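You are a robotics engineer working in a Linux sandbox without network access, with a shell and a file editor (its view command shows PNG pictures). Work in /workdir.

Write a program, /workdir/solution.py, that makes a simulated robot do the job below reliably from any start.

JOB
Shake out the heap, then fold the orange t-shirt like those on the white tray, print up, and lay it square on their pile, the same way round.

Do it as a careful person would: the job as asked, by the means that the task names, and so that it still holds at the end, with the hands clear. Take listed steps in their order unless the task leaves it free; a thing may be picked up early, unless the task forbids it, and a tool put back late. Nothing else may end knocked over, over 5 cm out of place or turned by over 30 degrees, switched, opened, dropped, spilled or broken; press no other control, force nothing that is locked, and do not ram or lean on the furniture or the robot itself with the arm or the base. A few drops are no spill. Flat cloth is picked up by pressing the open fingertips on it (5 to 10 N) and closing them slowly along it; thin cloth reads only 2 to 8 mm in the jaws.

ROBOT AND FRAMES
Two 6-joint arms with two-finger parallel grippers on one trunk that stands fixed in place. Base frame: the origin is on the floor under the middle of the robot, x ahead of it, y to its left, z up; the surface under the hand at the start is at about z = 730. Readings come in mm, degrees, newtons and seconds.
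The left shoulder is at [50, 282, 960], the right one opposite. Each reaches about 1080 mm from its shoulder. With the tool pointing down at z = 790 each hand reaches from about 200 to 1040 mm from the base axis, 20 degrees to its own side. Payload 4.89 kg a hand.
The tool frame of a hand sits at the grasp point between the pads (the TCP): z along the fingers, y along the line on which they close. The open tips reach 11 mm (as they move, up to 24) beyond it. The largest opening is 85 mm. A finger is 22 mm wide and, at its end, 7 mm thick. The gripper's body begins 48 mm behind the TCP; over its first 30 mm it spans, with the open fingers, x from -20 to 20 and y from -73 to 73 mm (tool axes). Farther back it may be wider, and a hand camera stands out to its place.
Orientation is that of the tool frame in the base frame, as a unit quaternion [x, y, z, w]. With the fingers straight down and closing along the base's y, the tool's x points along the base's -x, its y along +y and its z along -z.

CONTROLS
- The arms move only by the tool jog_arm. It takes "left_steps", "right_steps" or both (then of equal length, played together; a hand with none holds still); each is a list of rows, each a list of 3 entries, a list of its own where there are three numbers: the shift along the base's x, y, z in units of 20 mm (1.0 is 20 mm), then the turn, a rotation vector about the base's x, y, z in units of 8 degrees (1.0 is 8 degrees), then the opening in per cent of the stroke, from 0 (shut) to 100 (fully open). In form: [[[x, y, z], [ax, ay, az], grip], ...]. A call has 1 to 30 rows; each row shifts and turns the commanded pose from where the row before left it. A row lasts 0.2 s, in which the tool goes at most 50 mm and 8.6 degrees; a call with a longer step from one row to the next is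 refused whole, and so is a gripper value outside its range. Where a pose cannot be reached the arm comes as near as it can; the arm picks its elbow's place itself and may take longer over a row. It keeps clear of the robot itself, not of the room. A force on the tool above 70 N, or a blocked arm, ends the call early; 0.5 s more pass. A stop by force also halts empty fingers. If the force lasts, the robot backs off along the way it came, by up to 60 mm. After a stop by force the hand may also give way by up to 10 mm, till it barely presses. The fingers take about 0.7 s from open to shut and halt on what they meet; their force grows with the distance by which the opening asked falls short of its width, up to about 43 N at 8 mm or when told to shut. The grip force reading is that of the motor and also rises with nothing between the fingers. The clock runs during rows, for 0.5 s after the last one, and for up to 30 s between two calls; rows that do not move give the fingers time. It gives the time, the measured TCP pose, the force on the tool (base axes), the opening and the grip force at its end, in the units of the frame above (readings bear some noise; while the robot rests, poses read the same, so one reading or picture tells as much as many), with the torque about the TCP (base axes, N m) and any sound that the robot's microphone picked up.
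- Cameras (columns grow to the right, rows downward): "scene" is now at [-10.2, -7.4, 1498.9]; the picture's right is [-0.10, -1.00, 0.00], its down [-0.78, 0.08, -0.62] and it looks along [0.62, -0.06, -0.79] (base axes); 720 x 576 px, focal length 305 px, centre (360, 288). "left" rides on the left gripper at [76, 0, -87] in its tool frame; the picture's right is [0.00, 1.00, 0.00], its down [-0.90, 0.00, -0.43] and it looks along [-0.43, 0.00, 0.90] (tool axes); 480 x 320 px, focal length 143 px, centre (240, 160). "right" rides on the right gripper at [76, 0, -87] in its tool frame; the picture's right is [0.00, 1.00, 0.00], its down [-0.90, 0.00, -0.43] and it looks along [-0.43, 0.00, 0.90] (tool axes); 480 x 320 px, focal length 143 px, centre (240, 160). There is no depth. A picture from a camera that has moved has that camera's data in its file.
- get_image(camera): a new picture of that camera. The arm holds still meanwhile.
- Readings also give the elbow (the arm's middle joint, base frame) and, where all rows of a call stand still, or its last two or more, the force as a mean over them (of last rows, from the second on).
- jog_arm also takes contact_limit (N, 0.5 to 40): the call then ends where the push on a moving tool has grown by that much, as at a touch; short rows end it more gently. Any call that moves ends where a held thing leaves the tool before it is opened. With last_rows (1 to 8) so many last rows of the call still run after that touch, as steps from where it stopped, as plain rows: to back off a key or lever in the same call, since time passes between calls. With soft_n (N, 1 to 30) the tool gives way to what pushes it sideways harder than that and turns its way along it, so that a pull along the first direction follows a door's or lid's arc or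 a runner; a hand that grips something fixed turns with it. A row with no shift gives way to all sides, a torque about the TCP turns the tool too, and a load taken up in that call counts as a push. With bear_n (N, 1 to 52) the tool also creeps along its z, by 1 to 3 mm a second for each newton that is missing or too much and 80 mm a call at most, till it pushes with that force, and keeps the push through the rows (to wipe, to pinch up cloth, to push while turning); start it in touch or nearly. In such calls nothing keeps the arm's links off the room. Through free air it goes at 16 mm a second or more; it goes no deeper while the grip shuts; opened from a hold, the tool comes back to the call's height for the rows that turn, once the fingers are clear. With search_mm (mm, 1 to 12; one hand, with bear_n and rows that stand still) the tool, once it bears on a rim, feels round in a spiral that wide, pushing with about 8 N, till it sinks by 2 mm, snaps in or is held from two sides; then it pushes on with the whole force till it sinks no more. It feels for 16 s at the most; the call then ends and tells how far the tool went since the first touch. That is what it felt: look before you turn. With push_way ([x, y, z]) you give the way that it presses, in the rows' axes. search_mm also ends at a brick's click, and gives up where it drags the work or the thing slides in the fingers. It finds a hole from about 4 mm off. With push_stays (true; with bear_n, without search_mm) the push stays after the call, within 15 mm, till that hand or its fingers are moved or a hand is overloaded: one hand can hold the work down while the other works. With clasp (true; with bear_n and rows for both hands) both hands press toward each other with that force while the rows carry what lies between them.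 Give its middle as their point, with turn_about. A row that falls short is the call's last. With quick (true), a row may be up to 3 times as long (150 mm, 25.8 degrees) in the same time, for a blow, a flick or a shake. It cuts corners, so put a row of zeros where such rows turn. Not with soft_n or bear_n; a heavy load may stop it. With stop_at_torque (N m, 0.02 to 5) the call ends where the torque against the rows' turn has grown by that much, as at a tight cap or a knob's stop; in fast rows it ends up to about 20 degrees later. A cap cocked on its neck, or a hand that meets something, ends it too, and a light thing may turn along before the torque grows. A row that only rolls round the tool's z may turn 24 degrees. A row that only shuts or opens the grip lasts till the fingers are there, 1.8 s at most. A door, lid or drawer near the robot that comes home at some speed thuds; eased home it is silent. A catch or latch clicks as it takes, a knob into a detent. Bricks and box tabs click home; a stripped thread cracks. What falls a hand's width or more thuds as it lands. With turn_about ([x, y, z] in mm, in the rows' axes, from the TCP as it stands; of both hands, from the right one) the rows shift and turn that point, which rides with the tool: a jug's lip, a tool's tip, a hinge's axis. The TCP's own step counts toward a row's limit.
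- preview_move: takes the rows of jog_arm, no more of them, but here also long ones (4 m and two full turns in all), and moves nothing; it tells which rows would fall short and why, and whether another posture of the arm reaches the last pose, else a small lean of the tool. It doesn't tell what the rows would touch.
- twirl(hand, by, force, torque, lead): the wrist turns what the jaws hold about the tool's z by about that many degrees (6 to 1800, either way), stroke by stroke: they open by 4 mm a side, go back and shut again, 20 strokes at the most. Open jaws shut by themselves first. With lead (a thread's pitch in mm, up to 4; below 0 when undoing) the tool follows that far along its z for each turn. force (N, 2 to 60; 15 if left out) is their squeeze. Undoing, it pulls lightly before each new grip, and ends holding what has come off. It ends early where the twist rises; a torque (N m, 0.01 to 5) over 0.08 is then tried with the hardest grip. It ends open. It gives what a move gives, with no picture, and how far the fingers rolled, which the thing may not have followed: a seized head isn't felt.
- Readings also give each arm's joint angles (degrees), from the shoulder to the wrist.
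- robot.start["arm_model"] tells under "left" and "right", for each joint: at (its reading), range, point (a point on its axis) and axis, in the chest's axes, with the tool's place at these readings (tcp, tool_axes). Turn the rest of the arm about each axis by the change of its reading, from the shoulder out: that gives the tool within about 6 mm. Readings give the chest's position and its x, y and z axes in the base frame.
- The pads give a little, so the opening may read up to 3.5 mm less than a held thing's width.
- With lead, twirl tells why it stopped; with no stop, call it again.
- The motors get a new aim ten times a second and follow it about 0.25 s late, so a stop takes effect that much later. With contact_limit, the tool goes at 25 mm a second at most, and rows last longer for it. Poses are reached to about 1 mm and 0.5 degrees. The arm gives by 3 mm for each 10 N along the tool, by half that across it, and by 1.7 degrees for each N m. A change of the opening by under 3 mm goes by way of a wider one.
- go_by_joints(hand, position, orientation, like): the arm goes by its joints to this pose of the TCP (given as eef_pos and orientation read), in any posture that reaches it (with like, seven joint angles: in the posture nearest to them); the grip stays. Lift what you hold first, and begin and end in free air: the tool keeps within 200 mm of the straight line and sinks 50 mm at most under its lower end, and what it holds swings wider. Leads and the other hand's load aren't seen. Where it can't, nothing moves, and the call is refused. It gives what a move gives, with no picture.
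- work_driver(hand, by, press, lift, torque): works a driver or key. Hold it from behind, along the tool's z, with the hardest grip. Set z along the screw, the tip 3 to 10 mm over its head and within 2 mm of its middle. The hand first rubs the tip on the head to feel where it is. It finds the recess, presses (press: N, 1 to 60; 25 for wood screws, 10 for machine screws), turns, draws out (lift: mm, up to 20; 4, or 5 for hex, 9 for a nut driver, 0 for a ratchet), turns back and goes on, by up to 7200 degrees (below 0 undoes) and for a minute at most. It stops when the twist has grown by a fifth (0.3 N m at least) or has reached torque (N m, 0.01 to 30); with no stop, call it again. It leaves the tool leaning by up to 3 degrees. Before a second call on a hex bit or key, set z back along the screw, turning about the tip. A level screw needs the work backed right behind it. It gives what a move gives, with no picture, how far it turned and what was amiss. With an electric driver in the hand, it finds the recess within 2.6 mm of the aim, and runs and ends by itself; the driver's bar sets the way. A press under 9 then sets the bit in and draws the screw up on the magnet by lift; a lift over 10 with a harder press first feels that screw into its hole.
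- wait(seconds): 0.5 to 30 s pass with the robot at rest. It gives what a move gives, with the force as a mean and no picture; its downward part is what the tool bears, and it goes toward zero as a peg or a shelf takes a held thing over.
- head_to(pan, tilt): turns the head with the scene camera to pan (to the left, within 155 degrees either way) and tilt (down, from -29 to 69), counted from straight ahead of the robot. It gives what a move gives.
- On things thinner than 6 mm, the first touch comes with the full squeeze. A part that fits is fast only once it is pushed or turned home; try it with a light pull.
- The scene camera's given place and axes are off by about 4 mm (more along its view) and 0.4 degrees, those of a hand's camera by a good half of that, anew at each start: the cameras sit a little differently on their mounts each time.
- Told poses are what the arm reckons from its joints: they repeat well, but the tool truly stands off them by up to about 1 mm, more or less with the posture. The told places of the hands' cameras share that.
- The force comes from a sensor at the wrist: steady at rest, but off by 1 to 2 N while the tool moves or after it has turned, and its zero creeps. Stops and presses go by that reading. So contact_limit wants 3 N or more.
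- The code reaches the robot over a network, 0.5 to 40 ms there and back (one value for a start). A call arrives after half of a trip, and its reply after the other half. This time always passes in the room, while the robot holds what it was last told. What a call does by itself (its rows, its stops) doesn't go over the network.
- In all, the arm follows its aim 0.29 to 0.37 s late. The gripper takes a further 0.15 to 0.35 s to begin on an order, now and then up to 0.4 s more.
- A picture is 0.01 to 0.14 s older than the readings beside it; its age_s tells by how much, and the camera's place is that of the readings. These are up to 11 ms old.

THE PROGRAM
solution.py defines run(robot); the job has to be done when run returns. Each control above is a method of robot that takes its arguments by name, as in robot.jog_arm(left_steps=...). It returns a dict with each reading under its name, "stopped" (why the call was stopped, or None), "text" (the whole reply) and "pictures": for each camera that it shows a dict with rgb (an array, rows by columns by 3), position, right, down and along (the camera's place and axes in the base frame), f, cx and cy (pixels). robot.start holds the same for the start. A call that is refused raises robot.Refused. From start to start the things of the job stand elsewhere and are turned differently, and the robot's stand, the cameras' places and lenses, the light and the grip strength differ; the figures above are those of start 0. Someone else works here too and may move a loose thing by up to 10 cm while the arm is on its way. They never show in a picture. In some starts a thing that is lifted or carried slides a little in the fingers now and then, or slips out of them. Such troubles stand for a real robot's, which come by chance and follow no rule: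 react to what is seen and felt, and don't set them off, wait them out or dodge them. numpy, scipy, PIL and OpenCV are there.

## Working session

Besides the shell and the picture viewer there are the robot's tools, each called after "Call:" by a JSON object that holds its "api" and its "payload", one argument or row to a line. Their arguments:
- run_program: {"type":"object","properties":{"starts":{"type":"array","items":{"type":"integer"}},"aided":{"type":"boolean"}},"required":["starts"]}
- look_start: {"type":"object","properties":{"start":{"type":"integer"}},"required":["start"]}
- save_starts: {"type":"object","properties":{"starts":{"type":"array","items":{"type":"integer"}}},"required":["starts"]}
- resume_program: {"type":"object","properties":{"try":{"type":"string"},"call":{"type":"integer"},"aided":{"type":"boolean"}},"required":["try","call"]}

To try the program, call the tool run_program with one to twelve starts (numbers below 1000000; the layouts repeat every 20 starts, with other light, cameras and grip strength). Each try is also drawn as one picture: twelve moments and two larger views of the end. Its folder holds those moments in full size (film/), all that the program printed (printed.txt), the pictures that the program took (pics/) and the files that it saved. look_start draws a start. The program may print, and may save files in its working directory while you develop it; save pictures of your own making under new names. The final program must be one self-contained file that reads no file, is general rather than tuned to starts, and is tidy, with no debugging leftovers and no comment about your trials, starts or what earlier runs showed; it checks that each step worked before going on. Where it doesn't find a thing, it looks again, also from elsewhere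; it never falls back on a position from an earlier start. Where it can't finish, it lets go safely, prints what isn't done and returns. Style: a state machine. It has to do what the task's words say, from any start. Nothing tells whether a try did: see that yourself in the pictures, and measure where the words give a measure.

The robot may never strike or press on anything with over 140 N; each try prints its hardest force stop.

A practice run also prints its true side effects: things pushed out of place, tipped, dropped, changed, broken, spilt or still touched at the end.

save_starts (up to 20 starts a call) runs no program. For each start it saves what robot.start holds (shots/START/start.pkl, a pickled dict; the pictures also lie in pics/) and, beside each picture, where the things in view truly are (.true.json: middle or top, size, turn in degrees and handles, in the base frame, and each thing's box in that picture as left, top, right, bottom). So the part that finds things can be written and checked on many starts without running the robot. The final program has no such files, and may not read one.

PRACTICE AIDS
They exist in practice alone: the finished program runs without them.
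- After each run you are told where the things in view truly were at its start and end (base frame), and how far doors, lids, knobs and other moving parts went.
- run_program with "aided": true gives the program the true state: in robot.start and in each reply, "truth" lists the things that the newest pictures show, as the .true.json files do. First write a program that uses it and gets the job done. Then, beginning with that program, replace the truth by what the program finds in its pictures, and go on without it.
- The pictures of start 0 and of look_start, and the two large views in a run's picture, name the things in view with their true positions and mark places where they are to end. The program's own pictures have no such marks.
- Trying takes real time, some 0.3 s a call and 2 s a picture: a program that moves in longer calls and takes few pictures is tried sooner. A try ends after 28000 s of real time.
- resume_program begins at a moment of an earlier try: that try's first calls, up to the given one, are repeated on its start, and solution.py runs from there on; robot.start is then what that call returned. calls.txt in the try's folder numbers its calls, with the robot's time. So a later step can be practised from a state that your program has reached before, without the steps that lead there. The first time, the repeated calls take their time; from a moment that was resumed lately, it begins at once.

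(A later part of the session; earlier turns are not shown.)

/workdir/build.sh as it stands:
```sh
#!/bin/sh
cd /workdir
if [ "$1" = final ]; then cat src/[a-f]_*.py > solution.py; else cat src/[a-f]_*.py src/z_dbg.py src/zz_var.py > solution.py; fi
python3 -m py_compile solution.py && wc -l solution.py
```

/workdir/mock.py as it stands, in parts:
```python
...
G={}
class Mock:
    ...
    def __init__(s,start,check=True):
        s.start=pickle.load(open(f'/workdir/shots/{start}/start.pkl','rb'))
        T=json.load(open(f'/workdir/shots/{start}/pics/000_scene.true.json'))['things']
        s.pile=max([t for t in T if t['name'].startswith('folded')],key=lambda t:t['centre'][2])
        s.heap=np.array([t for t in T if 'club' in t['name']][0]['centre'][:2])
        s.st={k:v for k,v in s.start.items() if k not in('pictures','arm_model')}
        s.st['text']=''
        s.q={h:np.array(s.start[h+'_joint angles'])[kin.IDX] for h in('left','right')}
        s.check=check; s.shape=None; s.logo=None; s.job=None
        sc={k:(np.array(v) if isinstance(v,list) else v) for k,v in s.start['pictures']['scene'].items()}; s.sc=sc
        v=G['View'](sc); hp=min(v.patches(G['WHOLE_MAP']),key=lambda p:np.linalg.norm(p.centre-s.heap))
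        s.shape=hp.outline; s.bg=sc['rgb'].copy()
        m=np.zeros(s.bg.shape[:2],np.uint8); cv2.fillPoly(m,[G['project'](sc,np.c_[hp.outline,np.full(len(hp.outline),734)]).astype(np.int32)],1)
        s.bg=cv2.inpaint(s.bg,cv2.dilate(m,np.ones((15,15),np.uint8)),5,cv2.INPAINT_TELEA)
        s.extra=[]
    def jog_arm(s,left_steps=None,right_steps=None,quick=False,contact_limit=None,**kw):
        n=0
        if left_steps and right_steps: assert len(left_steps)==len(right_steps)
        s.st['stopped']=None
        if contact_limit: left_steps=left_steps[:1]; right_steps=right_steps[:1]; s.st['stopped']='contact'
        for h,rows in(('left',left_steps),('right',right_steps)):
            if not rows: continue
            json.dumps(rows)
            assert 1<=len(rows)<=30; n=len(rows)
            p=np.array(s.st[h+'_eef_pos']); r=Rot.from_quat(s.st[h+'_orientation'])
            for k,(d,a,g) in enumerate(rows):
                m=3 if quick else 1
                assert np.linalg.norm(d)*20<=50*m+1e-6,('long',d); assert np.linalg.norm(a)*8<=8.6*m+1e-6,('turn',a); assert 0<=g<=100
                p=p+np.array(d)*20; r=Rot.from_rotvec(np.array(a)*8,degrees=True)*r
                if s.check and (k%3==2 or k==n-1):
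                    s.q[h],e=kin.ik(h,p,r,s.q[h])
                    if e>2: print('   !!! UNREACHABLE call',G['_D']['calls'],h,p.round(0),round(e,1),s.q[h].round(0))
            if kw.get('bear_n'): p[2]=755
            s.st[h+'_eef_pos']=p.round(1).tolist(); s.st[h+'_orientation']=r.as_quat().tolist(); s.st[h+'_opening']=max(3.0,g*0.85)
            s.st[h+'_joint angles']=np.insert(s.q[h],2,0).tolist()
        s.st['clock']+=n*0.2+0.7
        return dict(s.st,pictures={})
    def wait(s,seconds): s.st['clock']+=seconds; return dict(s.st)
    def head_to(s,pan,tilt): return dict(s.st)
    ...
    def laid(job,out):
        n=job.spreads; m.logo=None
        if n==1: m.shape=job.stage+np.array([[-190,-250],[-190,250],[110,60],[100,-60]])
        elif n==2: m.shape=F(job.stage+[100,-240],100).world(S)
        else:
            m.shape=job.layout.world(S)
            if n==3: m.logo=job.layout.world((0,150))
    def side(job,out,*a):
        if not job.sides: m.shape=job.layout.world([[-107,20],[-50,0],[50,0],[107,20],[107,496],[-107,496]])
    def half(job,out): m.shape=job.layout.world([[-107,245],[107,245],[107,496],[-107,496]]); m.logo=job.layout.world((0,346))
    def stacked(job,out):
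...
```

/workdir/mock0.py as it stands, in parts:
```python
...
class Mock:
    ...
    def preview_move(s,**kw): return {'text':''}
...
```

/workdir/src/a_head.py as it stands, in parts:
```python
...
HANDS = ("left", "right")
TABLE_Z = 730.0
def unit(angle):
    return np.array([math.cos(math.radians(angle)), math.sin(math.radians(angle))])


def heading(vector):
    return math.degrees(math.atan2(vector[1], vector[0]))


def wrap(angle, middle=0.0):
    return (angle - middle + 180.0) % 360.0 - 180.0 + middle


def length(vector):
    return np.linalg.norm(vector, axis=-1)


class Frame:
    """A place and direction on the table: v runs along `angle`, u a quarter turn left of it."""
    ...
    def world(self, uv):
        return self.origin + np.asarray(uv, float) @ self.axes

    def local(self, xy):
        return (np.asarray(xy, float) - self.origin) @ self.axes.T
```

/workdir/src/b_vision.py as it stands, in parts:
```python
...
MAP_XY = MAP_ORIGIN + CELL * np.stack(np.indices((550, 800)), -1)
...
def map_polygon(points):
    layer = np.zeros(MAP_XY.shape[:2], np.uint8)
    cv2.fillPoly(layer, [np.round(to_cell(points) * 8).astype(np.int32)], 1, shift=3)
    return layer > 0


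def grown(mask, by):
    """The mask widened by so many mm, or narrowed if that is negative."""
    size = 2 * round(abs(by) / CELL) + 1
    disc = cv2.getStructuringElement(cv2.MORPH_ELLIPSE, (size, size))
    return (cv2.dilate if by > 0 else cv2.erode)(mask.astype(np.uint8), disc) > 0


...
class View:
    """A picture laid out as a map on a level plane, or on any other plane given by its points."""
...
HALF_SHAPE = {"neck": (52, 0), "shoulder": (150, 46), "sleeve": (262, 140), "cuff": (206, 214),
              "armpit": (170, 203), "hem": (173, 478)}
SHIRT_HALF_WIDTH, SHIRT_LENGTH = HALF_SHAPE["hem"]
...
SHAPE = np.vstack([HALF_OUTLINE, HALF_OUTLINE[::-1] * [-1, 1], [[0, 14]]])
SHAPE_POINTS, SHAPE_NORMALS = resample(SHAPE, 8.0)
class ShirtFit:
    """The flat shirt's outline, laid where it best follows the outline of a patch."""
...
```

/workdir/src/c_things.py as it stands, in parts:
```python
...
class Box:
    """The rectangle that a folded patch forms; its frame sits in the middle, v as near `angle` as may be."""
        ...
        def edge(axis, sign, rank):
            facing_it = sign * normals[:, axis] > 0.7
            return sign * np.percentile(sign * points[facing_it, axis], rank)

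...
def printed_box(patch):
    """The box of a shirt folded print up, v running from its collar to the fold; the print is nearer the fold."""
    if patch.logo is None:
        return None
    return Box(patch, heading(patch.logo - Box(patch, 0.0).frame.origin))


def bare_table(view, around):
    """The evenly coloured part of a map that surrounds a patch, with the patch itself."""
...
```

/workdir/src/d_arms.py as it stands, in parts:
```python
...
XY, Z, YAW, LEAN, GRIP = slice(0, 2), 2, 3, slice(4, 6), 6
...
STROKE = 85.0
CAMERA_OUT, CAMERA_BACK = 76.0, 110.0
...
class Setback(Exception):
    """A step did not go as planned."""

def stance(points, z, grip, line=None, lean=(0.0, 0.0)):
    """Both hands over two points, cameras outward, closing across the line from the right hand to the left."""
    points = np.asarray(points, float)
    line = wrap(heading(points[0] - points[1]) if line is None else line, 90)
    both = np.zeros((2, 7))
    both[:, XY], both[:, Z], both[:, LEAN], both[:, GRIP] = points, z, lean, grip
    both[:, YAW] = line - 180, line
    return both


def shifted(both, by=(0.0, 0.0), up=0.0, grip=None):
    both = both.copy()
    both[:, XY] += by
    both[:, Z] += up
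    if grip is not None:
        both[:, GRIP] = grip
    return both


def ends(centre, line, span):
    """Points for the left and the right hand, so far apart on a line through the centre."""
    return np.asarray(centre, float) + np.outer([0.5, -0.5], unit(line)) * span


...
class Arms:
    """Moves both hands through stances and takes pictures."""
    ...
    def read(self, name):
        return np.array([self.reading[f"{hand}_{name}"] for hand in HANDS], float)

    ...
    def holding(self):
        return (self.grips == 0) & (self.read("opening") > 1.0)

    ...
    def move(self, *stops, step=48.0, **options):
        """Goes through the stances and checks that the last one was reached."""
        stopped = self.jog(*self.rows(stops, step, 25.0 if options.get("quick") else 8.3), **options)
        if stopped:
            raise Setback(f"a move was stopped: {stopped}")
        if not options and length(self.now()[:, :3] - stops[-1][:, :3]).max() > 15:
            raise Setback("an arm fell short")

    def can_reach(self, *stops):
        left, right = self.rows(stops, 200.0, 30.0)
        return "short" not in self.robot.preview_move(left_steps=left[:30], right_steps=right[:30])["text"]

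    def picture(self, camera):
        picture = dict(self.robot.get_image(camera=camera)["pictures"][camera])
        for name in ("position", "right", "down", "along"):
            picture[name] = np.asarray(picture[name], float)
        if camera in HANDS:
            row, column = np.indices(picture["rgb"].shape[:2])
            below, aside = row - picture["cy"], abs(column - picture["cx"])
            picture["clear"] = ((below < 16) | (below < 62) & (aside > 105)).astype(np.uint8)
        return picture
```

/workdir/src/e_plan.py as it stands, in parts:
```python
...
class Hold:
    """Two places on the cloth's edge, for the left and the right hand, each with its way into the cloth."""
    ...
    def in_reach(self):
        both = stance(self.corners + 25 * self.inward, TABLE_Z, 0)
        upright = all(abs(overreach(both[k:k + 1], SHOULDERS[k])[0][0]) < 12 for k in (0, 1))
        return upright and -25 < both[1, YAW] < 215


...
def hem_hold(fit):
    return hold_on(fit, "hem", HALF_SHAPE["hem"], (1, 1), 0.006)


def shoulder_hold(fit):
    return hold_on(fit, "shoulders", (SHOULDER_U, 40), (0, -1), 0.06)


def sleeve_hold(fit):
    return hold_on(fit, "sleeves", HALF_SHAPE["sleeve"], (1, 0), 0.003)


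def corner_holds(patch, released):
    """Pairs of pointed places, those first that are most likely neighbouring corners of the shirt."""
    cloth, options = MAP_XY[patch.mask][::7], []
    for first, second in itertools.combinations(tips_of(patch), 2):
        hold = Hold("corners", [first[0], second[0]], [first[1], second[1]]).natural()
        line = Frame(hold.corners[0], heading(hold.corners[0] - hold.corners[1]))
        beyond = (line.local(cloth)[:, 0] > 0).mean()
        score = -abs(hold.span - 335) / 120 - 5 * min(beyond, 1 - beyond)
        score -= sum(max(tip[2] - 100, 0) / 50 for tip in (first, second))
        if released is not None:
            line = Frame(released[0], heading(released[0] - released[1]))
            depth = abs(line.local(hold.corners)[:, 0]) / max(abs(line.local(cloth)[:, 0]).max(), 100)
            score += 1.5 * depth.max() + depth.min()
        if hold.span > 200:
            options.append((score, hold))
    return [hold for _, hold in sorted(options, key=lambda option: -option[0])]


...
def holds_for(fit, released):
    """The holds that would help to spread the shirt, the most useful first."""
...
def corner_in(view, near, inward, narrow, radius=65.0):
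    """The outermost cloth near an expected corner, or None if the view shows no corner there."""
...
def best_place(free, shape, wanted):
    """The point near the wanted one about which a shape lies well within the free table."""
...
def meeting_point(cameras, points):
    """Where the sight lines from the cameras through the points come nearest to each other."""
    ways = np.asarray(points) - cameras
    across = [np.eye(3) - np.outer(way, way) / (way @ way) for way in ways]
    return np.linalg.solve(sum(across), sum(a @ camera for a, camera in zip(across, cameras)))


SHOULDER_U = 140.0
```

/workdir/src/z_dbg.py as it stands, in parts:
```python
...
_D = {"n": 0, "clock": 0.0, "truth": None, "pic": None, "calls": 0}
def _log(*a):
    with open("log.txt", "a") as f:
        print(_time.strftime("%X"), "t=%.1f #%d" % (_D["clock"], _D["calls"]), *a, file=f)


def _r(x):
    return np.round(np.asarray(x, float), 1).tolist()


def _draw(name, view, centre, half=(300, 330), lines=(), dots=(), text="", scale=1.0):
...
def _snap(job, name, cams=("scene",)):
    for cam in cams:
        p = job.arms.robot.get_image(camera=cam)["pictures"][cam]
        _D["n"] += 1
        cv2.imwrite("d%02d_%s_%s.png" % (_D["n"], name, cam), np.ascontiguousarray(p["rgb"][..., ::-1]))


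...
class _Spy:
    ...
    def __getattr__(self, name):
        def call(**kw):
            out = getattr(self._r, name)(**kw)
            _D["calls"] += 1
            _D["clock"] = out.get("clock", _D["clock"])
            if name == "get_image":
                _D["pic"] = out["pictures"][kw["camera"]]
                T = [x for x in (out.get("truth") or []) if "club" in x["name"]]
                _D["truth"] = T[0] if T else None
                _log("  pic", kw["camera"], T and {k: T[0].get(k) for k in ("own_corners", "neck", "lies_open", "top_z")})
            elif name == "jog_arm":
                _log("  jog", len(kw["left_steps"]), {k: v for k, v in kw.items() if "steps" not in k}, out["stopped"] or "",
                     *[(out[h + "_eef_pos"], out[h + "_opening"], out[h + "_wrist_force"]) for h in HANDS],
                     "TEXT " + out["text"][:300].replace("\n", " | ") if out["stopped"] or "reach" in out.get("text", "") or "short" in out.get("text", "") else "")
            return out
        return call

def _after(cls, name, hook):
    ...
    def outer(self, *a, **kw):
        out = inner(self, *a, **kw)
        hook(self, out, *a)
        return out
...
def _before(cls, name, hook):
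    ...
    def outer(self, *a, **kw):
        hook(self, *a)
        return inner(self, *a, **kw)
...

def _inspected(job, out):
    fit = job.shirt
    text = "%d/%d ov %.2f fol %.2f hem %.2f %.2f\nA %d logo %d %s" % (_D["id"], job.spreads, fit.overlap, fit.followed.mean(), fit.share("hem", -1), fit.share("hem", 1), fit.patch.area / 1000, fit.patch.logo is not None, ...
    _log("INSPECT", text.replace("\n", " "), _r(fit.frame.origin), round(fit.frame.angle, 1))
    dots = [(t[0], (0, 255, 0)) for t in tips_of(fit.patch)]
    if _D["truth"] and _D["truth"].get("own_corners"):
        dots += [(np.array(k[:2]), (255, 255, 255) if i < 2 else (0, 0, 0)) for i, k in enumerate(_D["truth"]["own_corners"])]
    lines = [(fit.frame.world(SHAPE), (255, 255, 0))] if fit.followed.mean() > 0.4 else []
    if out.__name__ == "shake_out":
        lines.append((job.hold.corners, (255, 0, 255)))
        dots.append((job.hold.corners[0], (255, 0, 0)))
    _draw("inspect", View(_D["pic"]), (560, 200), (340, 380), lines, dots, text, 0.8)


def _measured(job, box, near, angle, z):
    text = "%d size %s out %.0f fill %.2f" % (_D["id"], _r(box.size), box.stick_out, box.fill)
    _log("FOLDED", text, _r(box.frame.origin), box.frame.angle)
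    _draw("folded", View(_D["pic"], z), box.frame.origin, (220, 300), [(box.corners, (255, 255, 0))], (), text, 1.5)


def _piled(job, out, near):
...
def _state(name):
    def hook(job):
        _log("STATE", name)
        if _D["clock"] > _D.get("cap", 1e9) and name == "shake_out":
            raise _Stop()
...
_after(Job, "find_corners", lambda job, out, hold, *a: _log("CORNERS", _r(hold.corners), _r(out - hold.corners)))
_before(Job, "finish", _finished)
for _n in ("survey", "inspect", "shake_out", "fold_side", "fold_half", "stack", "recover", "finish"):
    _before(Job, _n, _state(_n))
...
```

View /workdir/v/b.png

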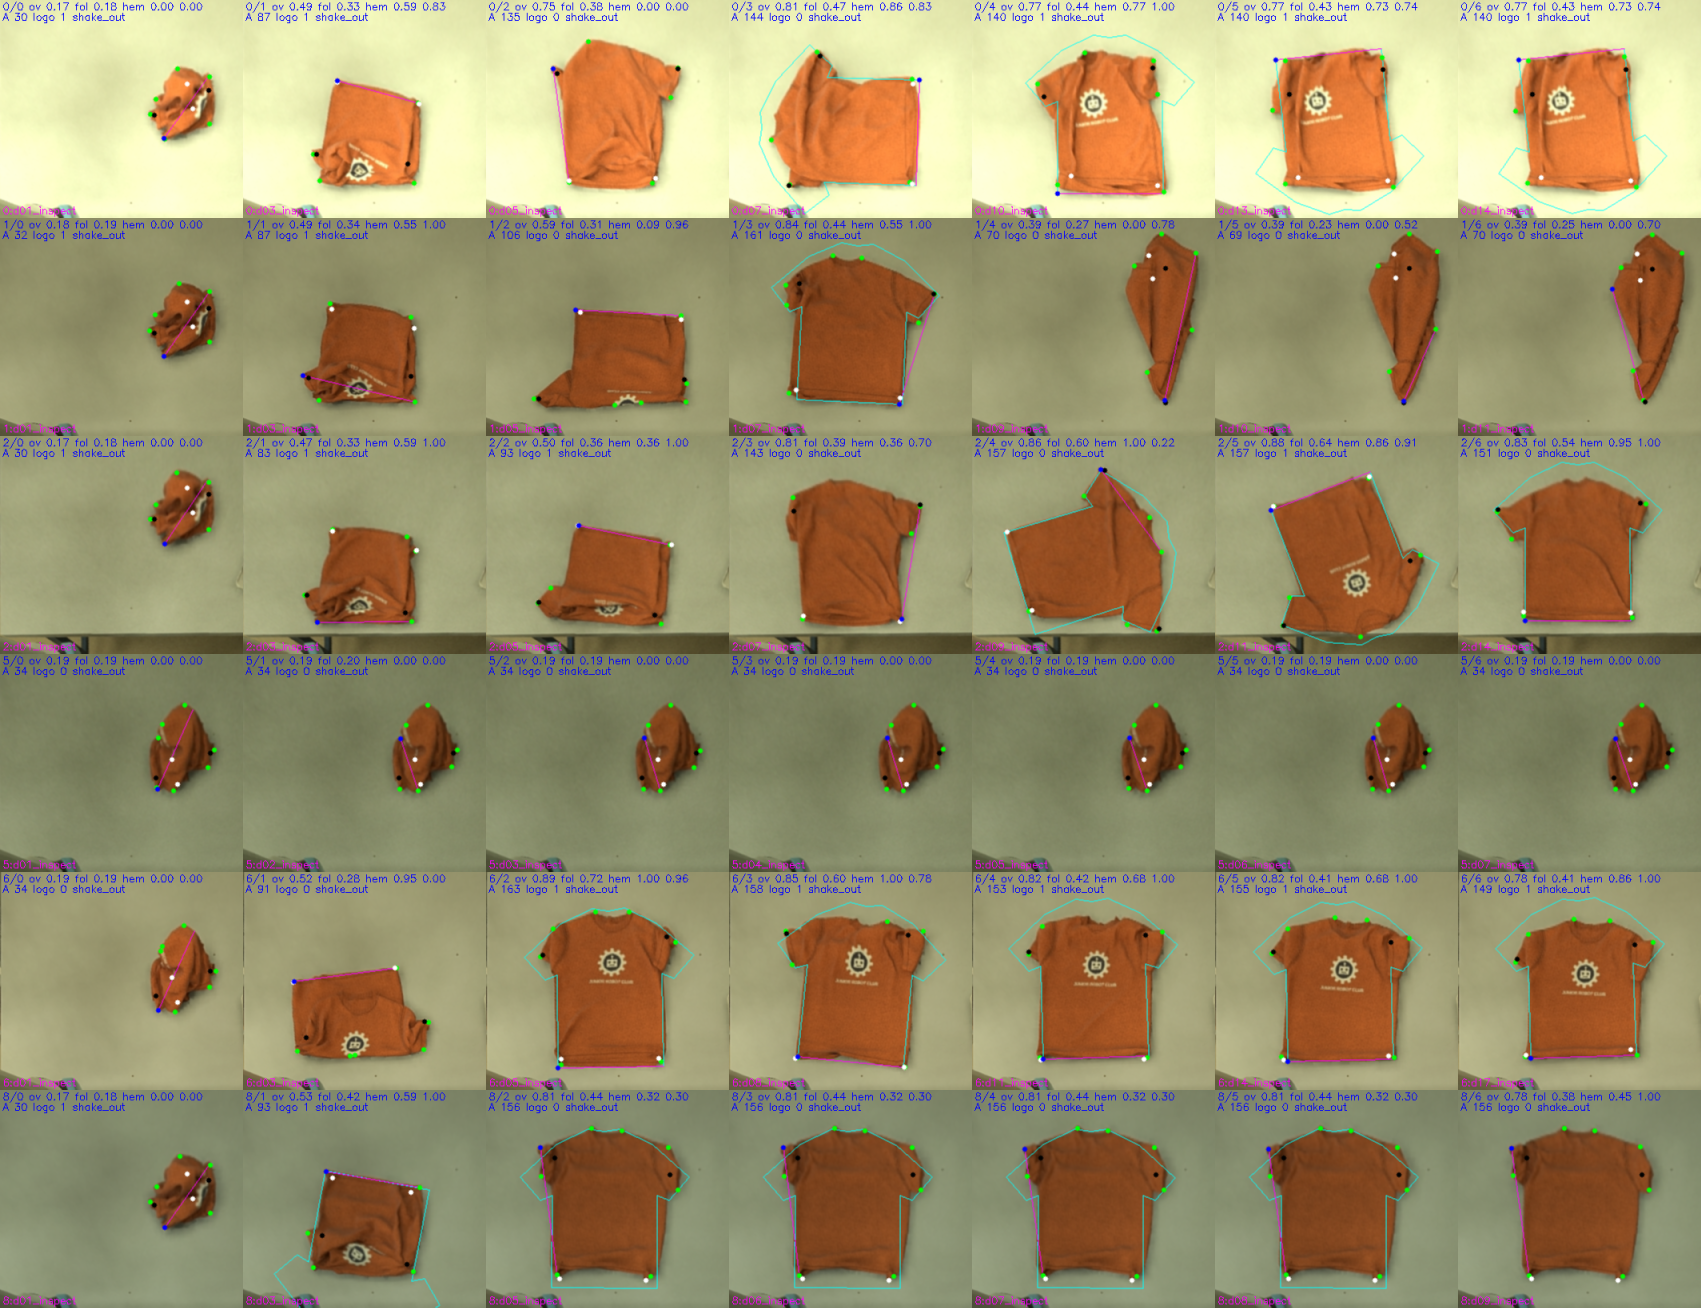

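View /workdir/v/c.png

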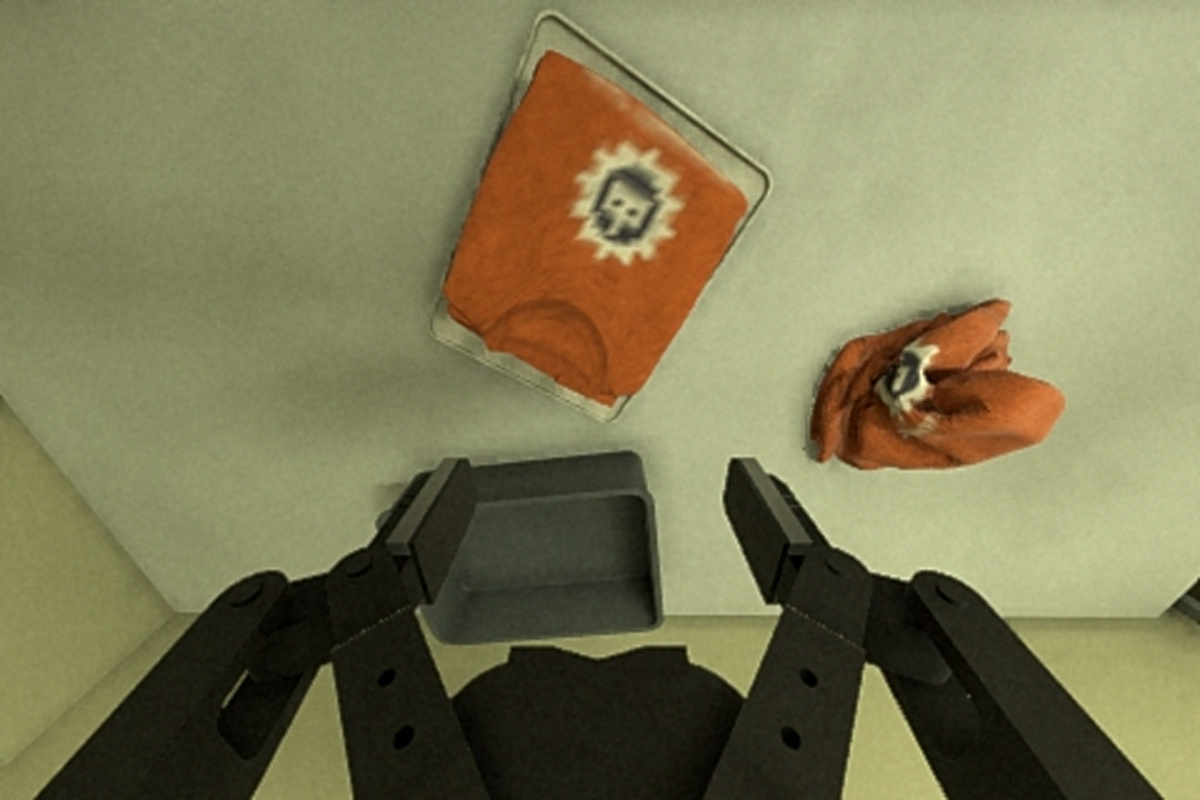

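```bash
cd /workdir; python3 - <<'E'
import re
p='src/d_arms.py'; s=open(p).read()
old=s[s.index('def stance('):s.index('def shifted(')]
new='''def stance(points, z, grip, line=None, lean=(0.0, 0.0), splay=0.0):
    """Both hands over two points, cameras outward, closing across the line from the right hand to the left.

    Splay leans the wrists apart along that line.
    """
    points = np.asarray(points, float)
    line = wrap(heading(points[0] - points[1]) if line is None else line, 90)
    both = np.zeros((2, 7))
    both[:, XY], both[:, Z], both[:, GRIP] = points, z, grip
    both[:, LEAN] = lean + np.outer([-splay, splay], unit(line))
    both[:, YAW] = line - 180, line
    return both


'''
s=s.replace(old,new); open(p,'w').write(s)
E
cat > src/f_job.py <<'E'


# ------------------------------------------------------------------------------------- the job

PARKED = stance([[520, 430], [520, -330]], 1110, 100)
HOVER_Z, SHAKE_Z = 850.0, 1275.0
LAY_ANGLE = -70.0
PRESS = 7.0
SHAKE = [(40, -85), (0, 0), (40, -85), (0, 0), (0, 0)]
HEAP_AREA = 45000
HEM_DEPTH, FOLD_LEAN, HEM_INSET, OVERFOLD = 35.0, 40.0, 7.0, 30.0
BRUSH, DRAG, SPLAY, CARRY_END = 25.0, 30.0, 12.0, -1
MOST_SPREADS, MOST_TUGS = 14, 2


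class Job:
    """The state machine: each state is a method that returns the next state."""

    def __init__(self, robot):
        self.arms = Arms(robot)
        self.pile = self.pile_z = self.pile_zone = self.table = self.layout = self.stage = None
        self.shirt = self.hold = self.released = self.sides = self.packet = None
        self.spreads = self.tugs = 0

    # ---- looking

    def look_over(self, hand, point, z, height, yaw):
        """A picture from straight above a point, with the other hand parked."""
        both, k = PARKED.copy(), HANDS.index(hand)
        both[k, XY] = point + (CAMERA_OUT - 0.06 * height) * unit(yaw)
        both[k, Z], both[k, YAW] = z + height - CAMERA_BACK, yaw
        self.arms.move(both)
        return self.arms.picture(hand)

    def measure_pile(self, near):
        """Finds the pile's height by its print, seen from two places, then its outline at that height."""
        guess = self.pile_z or TABLE_Z + 60
        pictures = [self.look_over("right", near + (0, aside), guess, 330, 0) for aside in (-150, 0)]
        around = length(MAP_XY - near) < 260

        def printed(picture, z):
            patches = [patch for patch in View(picture, z).patches(around) if patch.logo is not None]
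            if not patches:
                raise Setback("the pile is not in sight")
            return min(patches, key=lambda patch: length(patch.centre - near))

        logos = [(*printed(picture, guess).logo, guess) for picture in pictures]
        self.pile_z = meeting_point(np.array([picture["position"] for picture in pictures]), logos)[2]
        self.pile = printed_box(printed(pictures[-1], self.pile_z - 6))

    def shirt_in(self, picture, z=TABLE_Z + 4):
        patches = View(picture, z).patches(grown(self.table, 20) & ~self.pile_zone)
        if not patches:
            raise Setback("the shirt is not in sight")
        return patches[0]

    def find_shirt(self):
        """Looks over the table with the hands out of the way, and at a heap from straight above."""
        self.arms.move(PARKED)
        patch = self.shirt_in(self.arms.picture("scene"))
        if patch.area < HEAP_AREA:
            patch = self.shirt_in(self.look_over("left", patch.centre - (15, 0), TABLE_Z, 420, 0), TABLE_Z + 15)
        return patch

    def measure_folded(self, near, angle, z):
        picture = self.look_over("left", near, z, 370, wrap(angle - 90, -180) + 180)
        return Box(self.shirt_in(picture, z), angle)

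    def find_corners(self, hold, z=HOVER_Z):
        """Hovers over the hold and finds its corners anew with the hands' cameras."""
        over = stance(hold.corners + 25 * hold.inward, z, 100)
        self.arms.move(shifted(over, up=110), over)
        corners = [corner_in(View(self.arms.picture(hand), TABLE_Z + 8), corner, inward, hold.narrow)
                   for hand, corner, inward in zip(HANDS, hold.corners, hold.inward)]
        if any(corner is None for corner in corners):
            raise Setback("the cloth is not where it was seen")
        return np.array(corners)

    # ---- handling cloth

    def pinch(self, down, slide=(0.0, 0.0)):
        """Presses the open fingertips on the cloth and closes them; sliding keeps one finger in place."""
        arms = self.arms
        arms.move(shifted(down, up=90), shifted(down, up=24))
        zero, sink = arms.read("wrist_force")[:, 2], 24.0
        for _ in range(8):
            arms.move(shifted(arms.now(), up=-sink), step=13.0)
            missing = PRESS - (arms.read("wrist_force")[:, 2] - zero)
            if (abs(missing) < 2).all():
                break
            sink = np.clip(missing / 2.4, -4, 4)
        else:
            raise Setback("the fingertips do not bear on the cloth")
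        down = arms.now()
        closing = [shifted(down, np.multiply(slide, share), share, down[:, GRIP] * (1 - share))
                   for share in (0.25, 0.5, 0.75, 1, 1, 1, 1)]
        arms.move(*closing, shifted(closing[-1], up=10))
        self.check_hold()

    def check_hold(self):
        if not self.arms.holding().all():
            raise Setback("the cloth is not in both hands")

    def stretch(self, most):
        """Draws the hands apart in small steps until the cloth between them is taut; gives their distance."""
        arms = self.arms
        start = arms.now()
        span, line = length(start[0, XY] - start[1, XY]), heading(start[0, XY] - start[1, XY])
        zero, apart = arms.read("wrist_force"), 0.0
        while span + apart < most:
            apart += min(20, most - span - apart)
            arms.move(shifted(start, ends((0, 0), line, apart)))
            self.check_hold()
            pulls = (zero - arms.read("wrist_force"))[:, :2] @ unit(line) * [1, -1]
            if pulls.mean() > 0.8:
                return span + apart - min(10 * (pulls.mean() - 0.6), 20)
        return most

    def let_go(self, way, width=40.0, brush=None):
        """Opens the fingers and draws them off the cloth's edge."""
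        brush = BRUSH if brush is None else brush
        opened = shifted(self.arms.now(), grip=width / STROKE * 100)
        clear = shifted(opened, brush * way, 4)
        self.arms.move(opened, clear, shifted(clear, 10 * way, 50), shifted(clear, 10 * way, 130))

    def lay_down(self, points, way, hang, drag, height):
        """Lowers the hanging shirt while drawing it along the table, so that it lies out behind the hands."""
        end = stance(points, TABLE_Z + height, 0)
        start = shifted(end, -(hang + 45 + drag) * way, hang + 40 - height)
        touched = shifted(end, -(hang - 110) * way, hang - 110)
        over = shifted(start, up=max(SHAKE_Z - start[0, Z], 0))
        self.arms.move(over, over, over, start, touched, end)
        self.released = points
        self.let_go(way)

    def lay_on_stage(self, span):
        self.lay_down(ends((max(self.stage[0] - 150, 375), self.stage[1]), 90, span), unit(180), 400, 0, 24)

    # ---- states

    def survey(self):
        """Finds the pile, the heap and the free table."""
        self.arms.move(PARKED)
        view = View(self.arms.picture("scene"))
        patches = view.patches(MAP_XY[..., 0] < 1000, 15000)
        piles = [patch for patch in patches if patch.logo is not None and printed_box(patch).fill > 0.85]
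        if not piles or len(patches) < 2:
            raise Setback("the pile or the heap is not in sight")
        pile = max(piles, key=lambda patch: printed_box(patch).fill)
        heap = next(patch for patch in patches if patch is not pile)
        self.measure_pile(pile.centre * 0.92)
        self.pile_zone = grown(pile.mask, 14)
        self.table = bare_table(view, heap)
        free = self.table & ~grown(map_polygon(self.pile.corners), 25)
        middle = np.array([0, SHIRT_LENGTH / 2])
        centre = best_place(free, Frame((0, 0), LAY_ANGLE).world(SHAPE_POINTS - middle), np.array([530, 190]))
        self.layout = Frame(Frame(centre, LAY_ANGLE).world(-middle), LAY_ANGLE)
        self.stage = best_place(free, np.array([[-190, -290], [-190, 290], [250, 0]]), np.array([520, 200]))
        return self.inspect

    def inspect(self):
        """Decides by the shirt's outline whether it can be folded or must be spread again."""
        patch = self.find_shirt()
        fit = self.shirt = ShirtFit(patch)
        if patch.logo is None and abs(wrap(fit.frame.angle - LAY_ANGLE)) < 25 and body_is_flat(fit):
            sleeves = abs(fit.frame.local(sleeve_hold(fit).corners)[:, 0])
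            if sleeves.min() < HALF_SHAPE["sleeve"][0] - 18 and self.tugs < MOST_TUGS:
                return self.spread_sleeves
            self.sides = [1, -1]
            return self.fold_side
        for self.hold in holds_for(fit, self.released):
            down = stance(self.hold.corners + 25 * self.hold.inward, TABLE_Z + 20, 50)
            if self.hold.in_reach() and self.arms.can_reach(shifted(down, up=200), down):
                return self.shake_out
        raise Setback("the shirt is out of reach")

    def shake_out(self):
        """Lifts the shirt by two places on its edge, draws it taut, shakes it and lays it out."""
        hold, arms = self.hold, self.arms
        self.spreads, self.tugs = self.spreads + 1, 0
        heaped, by_shoulders = hold.kind == "rim", hold.kind == "shoulders"
        width = 32 if by_shoulders else 42
        points = self.find_corners(hold, HOVER_Z + 50 * heaped) + hold.inward * (15 if by_shoulders else 26)
        line, span = heading(points[0] - points[1]), max(length(points[0] - points[1]), 150)
        self.pinch(stance(ends(points.mean(0), line, span), TABLE_Z + (6 if heaped else 1.5), width / STROKE * 100))
        centre, span = self.stage - (20, 0), max(span - 15, 170)
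        arms.move(shifted(arms.now(), up=200), stance(ends(centre, 90, span), SHAKE_Z, 0))
        self.check_hold()
        span = self.stretch(540)
        taut = stance(ends(centre, 90, span), SHAKE_Z, 0)
        arms.move(taut, *[shifted(taut, (ahead, 0), up) for ahead, up in SHAKE], step=145.0, quick=True)
        self.check_hold()
        if heaped or span > 370:
            self.lay_on_stage(span)
        else:
            place = self.layout.world((0, 50 if by_shoulders else 30))
            hang = SHIRT_LENGTH - (55 if by_shoulders else 25)
            self.lay_down(ends(place, LAY_ANGLE + 90, span), -self.layout.along, hang, DRAG, 14)
        return self.inspect

    def spread_sleeves(self):
        """Draws both sleeves out to the sides."""
        fit, arms = self.shirt, self.arms
        self.tugs += 1
        hold, frame = sleeve_hold(fit), fit.frame
        points = self.find_corners(hold) + 18 * hold.inward
        line = frame.angle + 90
        down = stance(points, TABLE_Z + 2.5, 45)
        down[:, YAW] = line - 90, line + 90
        self.pinch(down)
        raised = arms.now()
        raised[:, XY] += np.outer(135 - frame.local(points)[:, 1], frame.along)
        arms.move(shifted(raised, up=35), step=25.0)
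        self.stretch(2 * HALF_SHAPE["sleeve"][0] - 45)
        arms.move(shifted(arms.now(), up=-30), step=25.0)
        self.let_go(-hold.inward)
        return self.inspect

    def fold_side(self):
        """Turns one side with its sleeve over onto the back."""
        side, fit, arms = self.sides.pop(0), self.shirt, self.arms
        frame, k = fit.frame, (1 - side) // 2
        out, line = side * frame.across, frame.angle + 180
        seen = np.array([sleeve_hold(fit).corners[k], hem_hold(fit).corners[k]])
        corners = self.find_corners(Hold("side", seen, [-out, -(out + frame.along) / math.sqrt(2)], 0.004))
        depth = np.array([40.0, HEM_DEPTH])
        width = depth + 2
        anchors = corners - np.outer(depth, out) - np.outer([0, 18], frame.along)
        self.pinch(stance(anchors + np.outer(width / 2, out), TABLE_Z + 1.5, width / STROKE * 100, line),
                   -np.outer(width / 2, out))
        flap = abs(frame.local(seen)[:, 0]) - depth - self.pile.size[0] / 2 + (0, HEM_INSET)
        over = flap + (10, OVERFOLD)

        def at(inward, height, lean):
            return stance(anchors - np.outer(inward, out), TABLE_Z + height, 0, line, lean * out)

        arms.move(at(over, 0.9 * over + 8, FOLD_LEAN / 2), at(2 * over - 9, 28, FOLD_LEAN),
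                  at(2 * flap - 9, np.array([24, 19]), FOLD_LEAN), step=30.0)
        self.check_hold()
        self.let_go(-out, 22)
        return self.fold_side if self.sides else self.fold_half

    def fold_half(self):
        """Carries the shoulders over to the hem, which brings the collar and the print to the top."""
        frame, arms = self.shirt.frame, self.arms
        strip = self.measure_folded(frame.world((0, SHIRT_LENGTH / 2)), frame.angle, TABLE_Z + 10)
        frame, (wide, long) = strip.frame, strip.size
        depth = 50.0
        anchors = frame.world([[side * (wide / 2 - 24), depth - long / 2] for side in (1, -1)])
        self.pinch(stance(anchors - 21 * frame.along, TABLE_Z + 4, 50, splay=SPLAY), 21 * frame.along)
        flap = long / 2 - depth

        def at(onward, height, lean):
            return stance(anchors + onward * frame.along, TABLE_Z + height, 0, lean=-lean * frame.along, splay=SPLAY)

        arms.move(at(flap, 0.95 * flap + 8, FOLD_LEAN / 2), at(2 * flap - 15, 55, FOLD_LEAN),
                  at(2 * flap - 5, 30, FOLD_LEAN), step=30.0)
        self.check_hold()
        self.let_go(frame.along, 26)
        self.packet = Frame(frame.world((0, long / 4)), frame.angle + 180)
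        return self.stack

    def stack(self):
        """Lifts the folded shirt by one end and lays it on the pile."""
        arms = self.arms
        self.measure_pile(self.pile.frame.origin)
        packet = self.measure_folded(self.packet.origin, self.packet.angle, TABLE_Z + 18)
        (wide, long), depth = packet.size, 54.0 if CARRY_END < 0 else 40.0
        grips = np.array([[side * (wide / 2 - 28), CARRY_END * (long / 2 - depth)] for side in (-1, 1)])
        way, width = -CARRY_END * packet.frame.along, depth + 8
        self.pinch(stance(packet.frame.world(grips) - width / 2 * way, TABLE_Z + 3, width / STROKE * 100, splay=SPLAY),
                   width / 2 * way)
        hang, way_there = long - depth, -CARRY_END * self.pile.frame.along
        raised = stance(packet.frame.world(grips) + 0.8 * hang * way, TABLE_Z + hang + 10, 0, splay=SPLAY)
        end = stance(self.pile.frame.world(grips), self.pile_z + 14, 0, splay=SPLAY)
        start = shifted(end, (hang + 25) * way_there, hang + 5)
        over = shifted(start, up=40)
        arms.move(raised, shifted(raised, up=over[0, Z] - raised[0, Z]), over, over, over, step=35.0)
        self.check_hold()
        arms.move(start, end, step=25.0)
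        self.let_go(-way_there, depth, brush=0)
        return self.finish

    def recover(self):
        """Lays down what the hands still hold and draws them clear."""
        arms = self.arms
        now = arms.now()
        if arms.holding().any() and now[:, Z].max() > TABLE_Z + 80:
            self.lay_on_stage(max(length(np.subtract(*now[:, XY])), 220))
        else:
            opened = shifted(now, up=5, grip=60)
            arms.move(opened, shifted(opened, up=max(HOVER_Z + 60 - now[:, Z].min(), 0)))
        return self.inspect if self.layout else self.survey

    def finish(self):
        self.arms.move(PARKED)
        return None


def run(robot):
    job = Job(robot)
    state, setbacks = job.survey, 0
    while state and setbacks < 8 and job.spreads <= MOST_SPREADS:
        try:
            state = state()
        except Setback as setback:
            print(f"{state.__name__}: {setback}")
            state, setbacks = job.recover, setbacks + 1
E
python3 - <<'E'
p='/workdir/src/e_plan.py'; s=open(p).read()
s=s.replace('''def corner_holds(''','''def body_is_flat(fit):
    shoulders, hem = shoulder_hold(fit), hem_hold(fit)
    body = length(shoulders.corners - hem.corners)
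    return fit.overlap > 0.78 and (abs(body - 435) < 40).all() and abs(hem.span - 2 * SHIRT_HALF_WIDTH) < 45


def corner_holds(''')
open(p,'w').write(s)
p='/workdir/src/z_dbg.py'; s=open(p).read()
old=s[s.index('def _inspected'):s.index('def _measured')]
new='''def _inspected(job, out):
    fit = job.shirt
    sh, hm, sl = shoulder_hold(fit), hem_hold(fit), sleeve_hold(fit)
    text = "%d/%d ov %.2f fol %.2f A %d logo %d\\nbody %s hem %.0f sl %s\\n%s %s" % (_D["id"], job.spreads, fit.overlap, fit.followed.mean(), fit.patch.area / 1000, fit.patch.logo is not None,
        length(sh.corners - hm.corners).round().astype(int), hm.span, abs(fit.frame.local(sl.corners)[:, 0]).round().astype(int), out.__name__, job.hold.kind if out.__name__ == "shake_out" else "")
    _log("INSPECT", text.replace("\\n", " "), _r(fit.frame.origin), round(fit.frame.angle, 1))
    dots = []
    if _D["truth"] and _D["truth"].get("own_corners"):
        dots += [(np.array(k[:2]), (255, 255, 255) if i < 2 else (0, 0, 0)) for i, k in enumerate(_D["truth"]["own_corners"])]
    lines = [(fit.frame.world(SHAPE), (255, 255, 0))] if fit.overlap > 0.7 else []
    if out.__name__ == "shake_out":
        lines.append((job.hold.corners, (255, 0, 255)))
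        dots.append((job.hold.corners[0], (255, 0, 0)))
    _draw("inspect", View(_D["pic"]), (560, 200), (340, 380), lines, dots, text, 0.8)


'''
s=s.replace(old,new)
s=s.replace('("survey", "inspect", "shake_out",','("survey", "inspect", "shake_out", "spread_sleeves",')
s=s.replace('''            return out
        return call''','''            elif name == "preview_move":
                _log("  preview", out["text"][:200].replace("\\n", " | "))
            return out
        return call''')
s=s.replace('''_before(Job, "finish", _finished)''','''_after(Job, "stretch", lambda job, out, *a: _log("STRETCH", round(out)))
_before(Job, "recover", lambda job: _snap(job, "recover"))
_before(Job, "finish", _finished)''')
s=s.replace('''_D["clock"] > _D.get("cap", 1e9) and name == "shake_out"''','''_D["clock"] > _D.get("cap", 1e9) and name == "shake_out" or _D["clock"] > _D.get("cap", 1e9) + 40 and name in ("inspect", "survey")''')
open(p,'w').write(s)
E
cat > src/zz_var.py <<'E'


def _variant(s):
    g = globals()
    _D["cap"] = 150
    g["SHOULDER_U"] = (115.0, 140.0, 175.0)[s % 3]
    g["DRAG"] = (15.0, 55.0)[s // 3 % 2]
    g["HEM_DEPTH"] = (35.0, 24.0)[s % 2]
    g["HEM_INSET"] = (7.0, 15.0)[s // 2 % 2]
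    g["CARRY_END"] = (-1, 1)[(s + s // 4) % 2]
    g["MOST_TUGS"] = 1
    _log("VARIANT", s, SHOULDER_U, DRAG, HEM_DEPTH, HEM_INSET, CARRY_END)


_before(Job, "lay_down", lambda job, *a: _snap(job, "hang"))
_before(Job, "let_go", lambda job, *a: _snap(job, "put", ("left", "right")) if job.sides is not None else None)
_after(Job, "fold_side", lambda job, out: job.measure_folded(job.shirt.frame.world((0, 240)), job.shirt.frame.angle, 740) if job.sides else None)
_after(Job, "check_hold", lambda job, out: _snap(job, "carry") if job.packet is not None and job.arms.now()[0, Z] > 900 else None)
E
python3 - <<'E'
p='/workdir/mock.py'; s=open(p).read()
s=s.replace("v.patches(G['WHOLE_MAP'])","v.patches(G['MAP_XY'][...,0]>0)")
s=s.replace("            if kw.get('bear_n'): p[2]=755\n","""            tip=p[2]+23*r.apply([0,0,1])[2]; s.st[h+'_wrist_force']=[0,0,max(0,(734.5-tip)*2.4)]
""")
s=s.replace("        s.st['clock']+=n*0.2+0.7\n","""        d=np.subtract(s.st['left_eef_pos'],s.st['right_eef_pos']); L=np.linalg.norm(d[:2]); lim=getattr(s,'lim',320)
        if s.st['left_eef_pos'][2]>1200 and L>lim:
            s.st['left_wrist_force']=(-d/L*(L-lim)*.1).tolist(); s.st['right_wrist_force']=(d/L*(L-lim)*.1).tolist()
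        s.st['clock']+=n*0.2+0.7
""")
s=s.replace("    def wait(s","    def preview_move(s,**kw): return dict(s.st,text='every row is in reach')\n    def wait(s")
old=s[s.index("        elif n==2: m.shape"):s.index("    def side(")]
new='''        elif n==2:
            f=F(job.layout.world((0,488)),110); m.shape=f.world(S)
            if int(st)%2: m.logo=f.world((0,150))
        else: m.shape=job.layout.world(np.c_[S[:,0].clip(-225,225),S[:,1]])
    def tugged(job,out): m.shape=job.layout.world(S)
    G['_after'](G['Job'],'spread_sleeves',tugged)
'''
s=s.replace(old,new)
s=s.replace("[[-190,-250],[-190,250],[110,60],[100,-60]]","[[-140,-200],[-140,200],[210,170],[200,-160]]")
s=s.replace(",496]",",478]").replace("[[-107,245],[107,245]","[[-107,240],[107,240]").replace("(0,346)","(0,325)")
open(p,'w').write(s)
E
./build.sh && python3 mock.py 0 1 2>&1 | cut -c1-220
```

```text
1054 solution.py
END 0 226.80000000000013
01:18:41 t=0.0 #0 VARIANT 0 115.0 15.0 35.0 7.0 -1
01:18:41 t=7.3 #6 PILE [419.4, -358.5] 150.3 [216.3, 246.6] 796.2 out 1
01:18:41 t=7.3 #6 LAYOUT [448.3, 414.6] [510.0, 180.0]
01:18:41 t=13.1 #11   preview every row is in reach
01:18:41 t=13.1 #11 INSPECT 0/0 ov 0.17 fol 0.18 A 29 logo 0 body [181  97] hem 20 sl [255  19] shake_out rim [619.9, -181.1] 60.4
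01:18:42 t=15.8 #14 CORNERS [[466.9, 66.2], [663.9, -66.1]] [[-1.7, 2.8], [1.9, -5.9]]
01:18:42 t=33.2 #28 STRETCH 326
01:18:43 t=45.6 #35   preview every row is in reach
01:18:43 t=45.6 #35 INSPECT 0/1 ov 0.72 fol 0.50 A 128 logo 0 body [400 347] hem 355 sl [166 178] shake_out corners [526.8, -110.9] 87.0
01:18:43 t=48.9 #38 CORNERS [[723.7, 349.4], [709.7, 20.7]] [[-3.1, -0.1], [0.7, -0.2]]
01:18:43 t=59.8 #45 STRETCH 326
01:18:44 t=75.3 #53   preview every row is in reach
01:18:44 t=75.3 #53 INSPECT 0/2 ov 0.99 fol 1.00 A 174 logo 0 body [458 458] hem 343 sl [262 260] shake_out shoulders [617.1, -43.0] 110.0
01:18:44 t=79.6 #56 CORNERS [[505.1, -57.0], [711.1, 18.7]] [[2.6, -0.9], [-3.4, -3.6]]
01:18:44 t=95.1 #67 STRETCH 326
01:18:45 t=109.5 #73 INSPECT 0/3 ov 0.95 fol 0.86 A 169 logo 0 body [457 458] hem 347 sl [226 226] spread_sleeves  [450.2, 414.4] 290.1
01:18:45 t=113.6 #76 CORNERS [[710.4, 360.5], [285.9, 205.9]] [[-1.0, -0.8], [-1.8, -2.6]]
01:18:45 t=132.6 #86 STRETCH 479
01:18:46 t=143.4 #91 INSPECT 0/3 ov 0.99 fol 1.00 A 176 logo 0 body [458 458] hem 347 sl [262 263] fold_side  [449.5, 415.0] 290.2
01:18:46 t=146.7 #94 CORNERS [[743.6, 373.8], [778.2, 25.4]] [[-0.7, -1.1], [-3.8, -0.2]]
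01:18:46 t=160.3 #103 FOLDED 0 size [343.5, 467.2] out 38 fill 0.92 [531.2, 187.4] 290.1527925146612
01:18:46 t=163.6 #106 CORNERS [[251.0, 192.1], [451.9, -93.0]] [[-0.3, 2.2], [-2.8, -1.8]]
01:18:47 t=177.2 #115 FOLDED 0 size [214.8, 475.7] out 1 fill 0.97 [530.4, 189.8] 290.1527925146612
01:18:48 t=198.0 #127 PILE [419.8, -358.9] 149.8 [215.6, 245.8] 795.7 out 1
01:18:48 t=200.9 #129 FOLDED 0 size [210.8, 233.0] out 2 fill 0.98 [571.1, 77.5] 470.1527925146612
01:18:48 t=226.8 #142 END

END 1 224.00000000000009
01:18:48 t=0.0 #0 VARIANT 1 140.0 15.0 24.0 7.0 1
01:18:49 t=7.3 #6 PILE [360.3, -379.4] -178.9 [215.8, 246.5] 796.5 out 1
01:18:49 t=7.3 #6 LAYOUT [448.3, 414.6] [520.0, 200.0]
01:18:49 t=13.1 #11   preview every row is in reach
01:18:49 t=13.1 #11 INSPECT 1/0 ov 0.18 fol 0.19 A 31 logo 0 body [197  97] hem 24 sl [254   8] shake_out rim [617.0, -180.6] 59.3
01:18:49 t=15.8 #14 CORNERS [[468.7, 66.2], [672.1, -71.2]] [[-2.4, 1.8], [2.6, -3.8]]
01:18:50 t=33.2 #28 STRETCH 326
01:18:50 t=45.6 #35   preview every row is in reach
01:18:50 t=45.6 #35 INSPECT 1/1 ov 0.72 fol 0.50 A 128 logo 0 body [403 342] hem 348 sl [166 180] shake_out corners [537.9, -90.6] 87.1
01:18:50 t=48.9 #38 CORNERS [[730.2, 371.0], [722.1, 40.8]] [[0.3, -1.7], [-1.6, -0.1]]
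01:18:50 t=59.8 #45 STRETCH 326
01:18:51 t=75.3 #53   preview every row is in reach
01:18:51 t=75.3 #53 INSPECT 1/2 ov 0.99 fol 1.00 A 176 logo 1 body [444 446] hem 347 sl [263 262] shake_out shoulders [617.7, -43.5] 110.2
01:18:51 t=78.8 #56 CORNERS [[731.4, 36.0], [479.6, -56.9]] [[-3.7, -0.9], [2.1, 1.0]]
01:18:52 t=91.9 #65 STRETCH 327
01:18:52 t=106.3 #71 INSPECT 1/3 ov 0.96 fol 0.87 A 169 logo 0 body [442 444] hem 347 sl [227 227] spread_sleeves  [450.5, 414.7] 289.9
01:18:52 t=110.4 #74 CORNERS [[712.4, 358.6], [284.4, 205.8]] [[-2.5, -1.4], [0.7, -1.5]]
01:18:53 t=129.4 #84 STRETCH 479
01:18:53 t=140.2 #89 INSPECT 1/3 ov 0.99 fol 1.00 A 175 logo 0 body [441 445] hem 347 sl [262 261] fold_side  [449.9, 415.2] 290.0
01:18:53 t=143.5 #92 CORNERS [[744.7, 371.6], [776.4, 26.5]] [[-2.3, 1.1], [-3.1, -2.3]]
01:18:54 t=157.1 #101 FOLDED 1 size [342.8, 468.8] out 38 fill 0.92 [531.3, 187.2] 289.959431177242
01:18:54 t=160.4 #104 CORNERS [[252.6, 193.8], [451.0, -94.2]] [[-3.5, -0.5], [-1.8, -0.1]]
01:18:54 t=174.0 #113 FOLDED 1 size [214.1, 474.5] out 1 fill 0.97 [530.1, 190.7] 289.959431177242
01:18:55 t=194.8 #125 PILE [359.8, -380.5] -179.4 [215.8, 245.6] 796.4 out 2
01:18:55 t=197.7 #127 FOLDED 1 size [210.8, 234.3] out 1 fill 0.98 [571.2, 76.8] 469.959431177242
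01:18:56 t=224.0 #140 END
```

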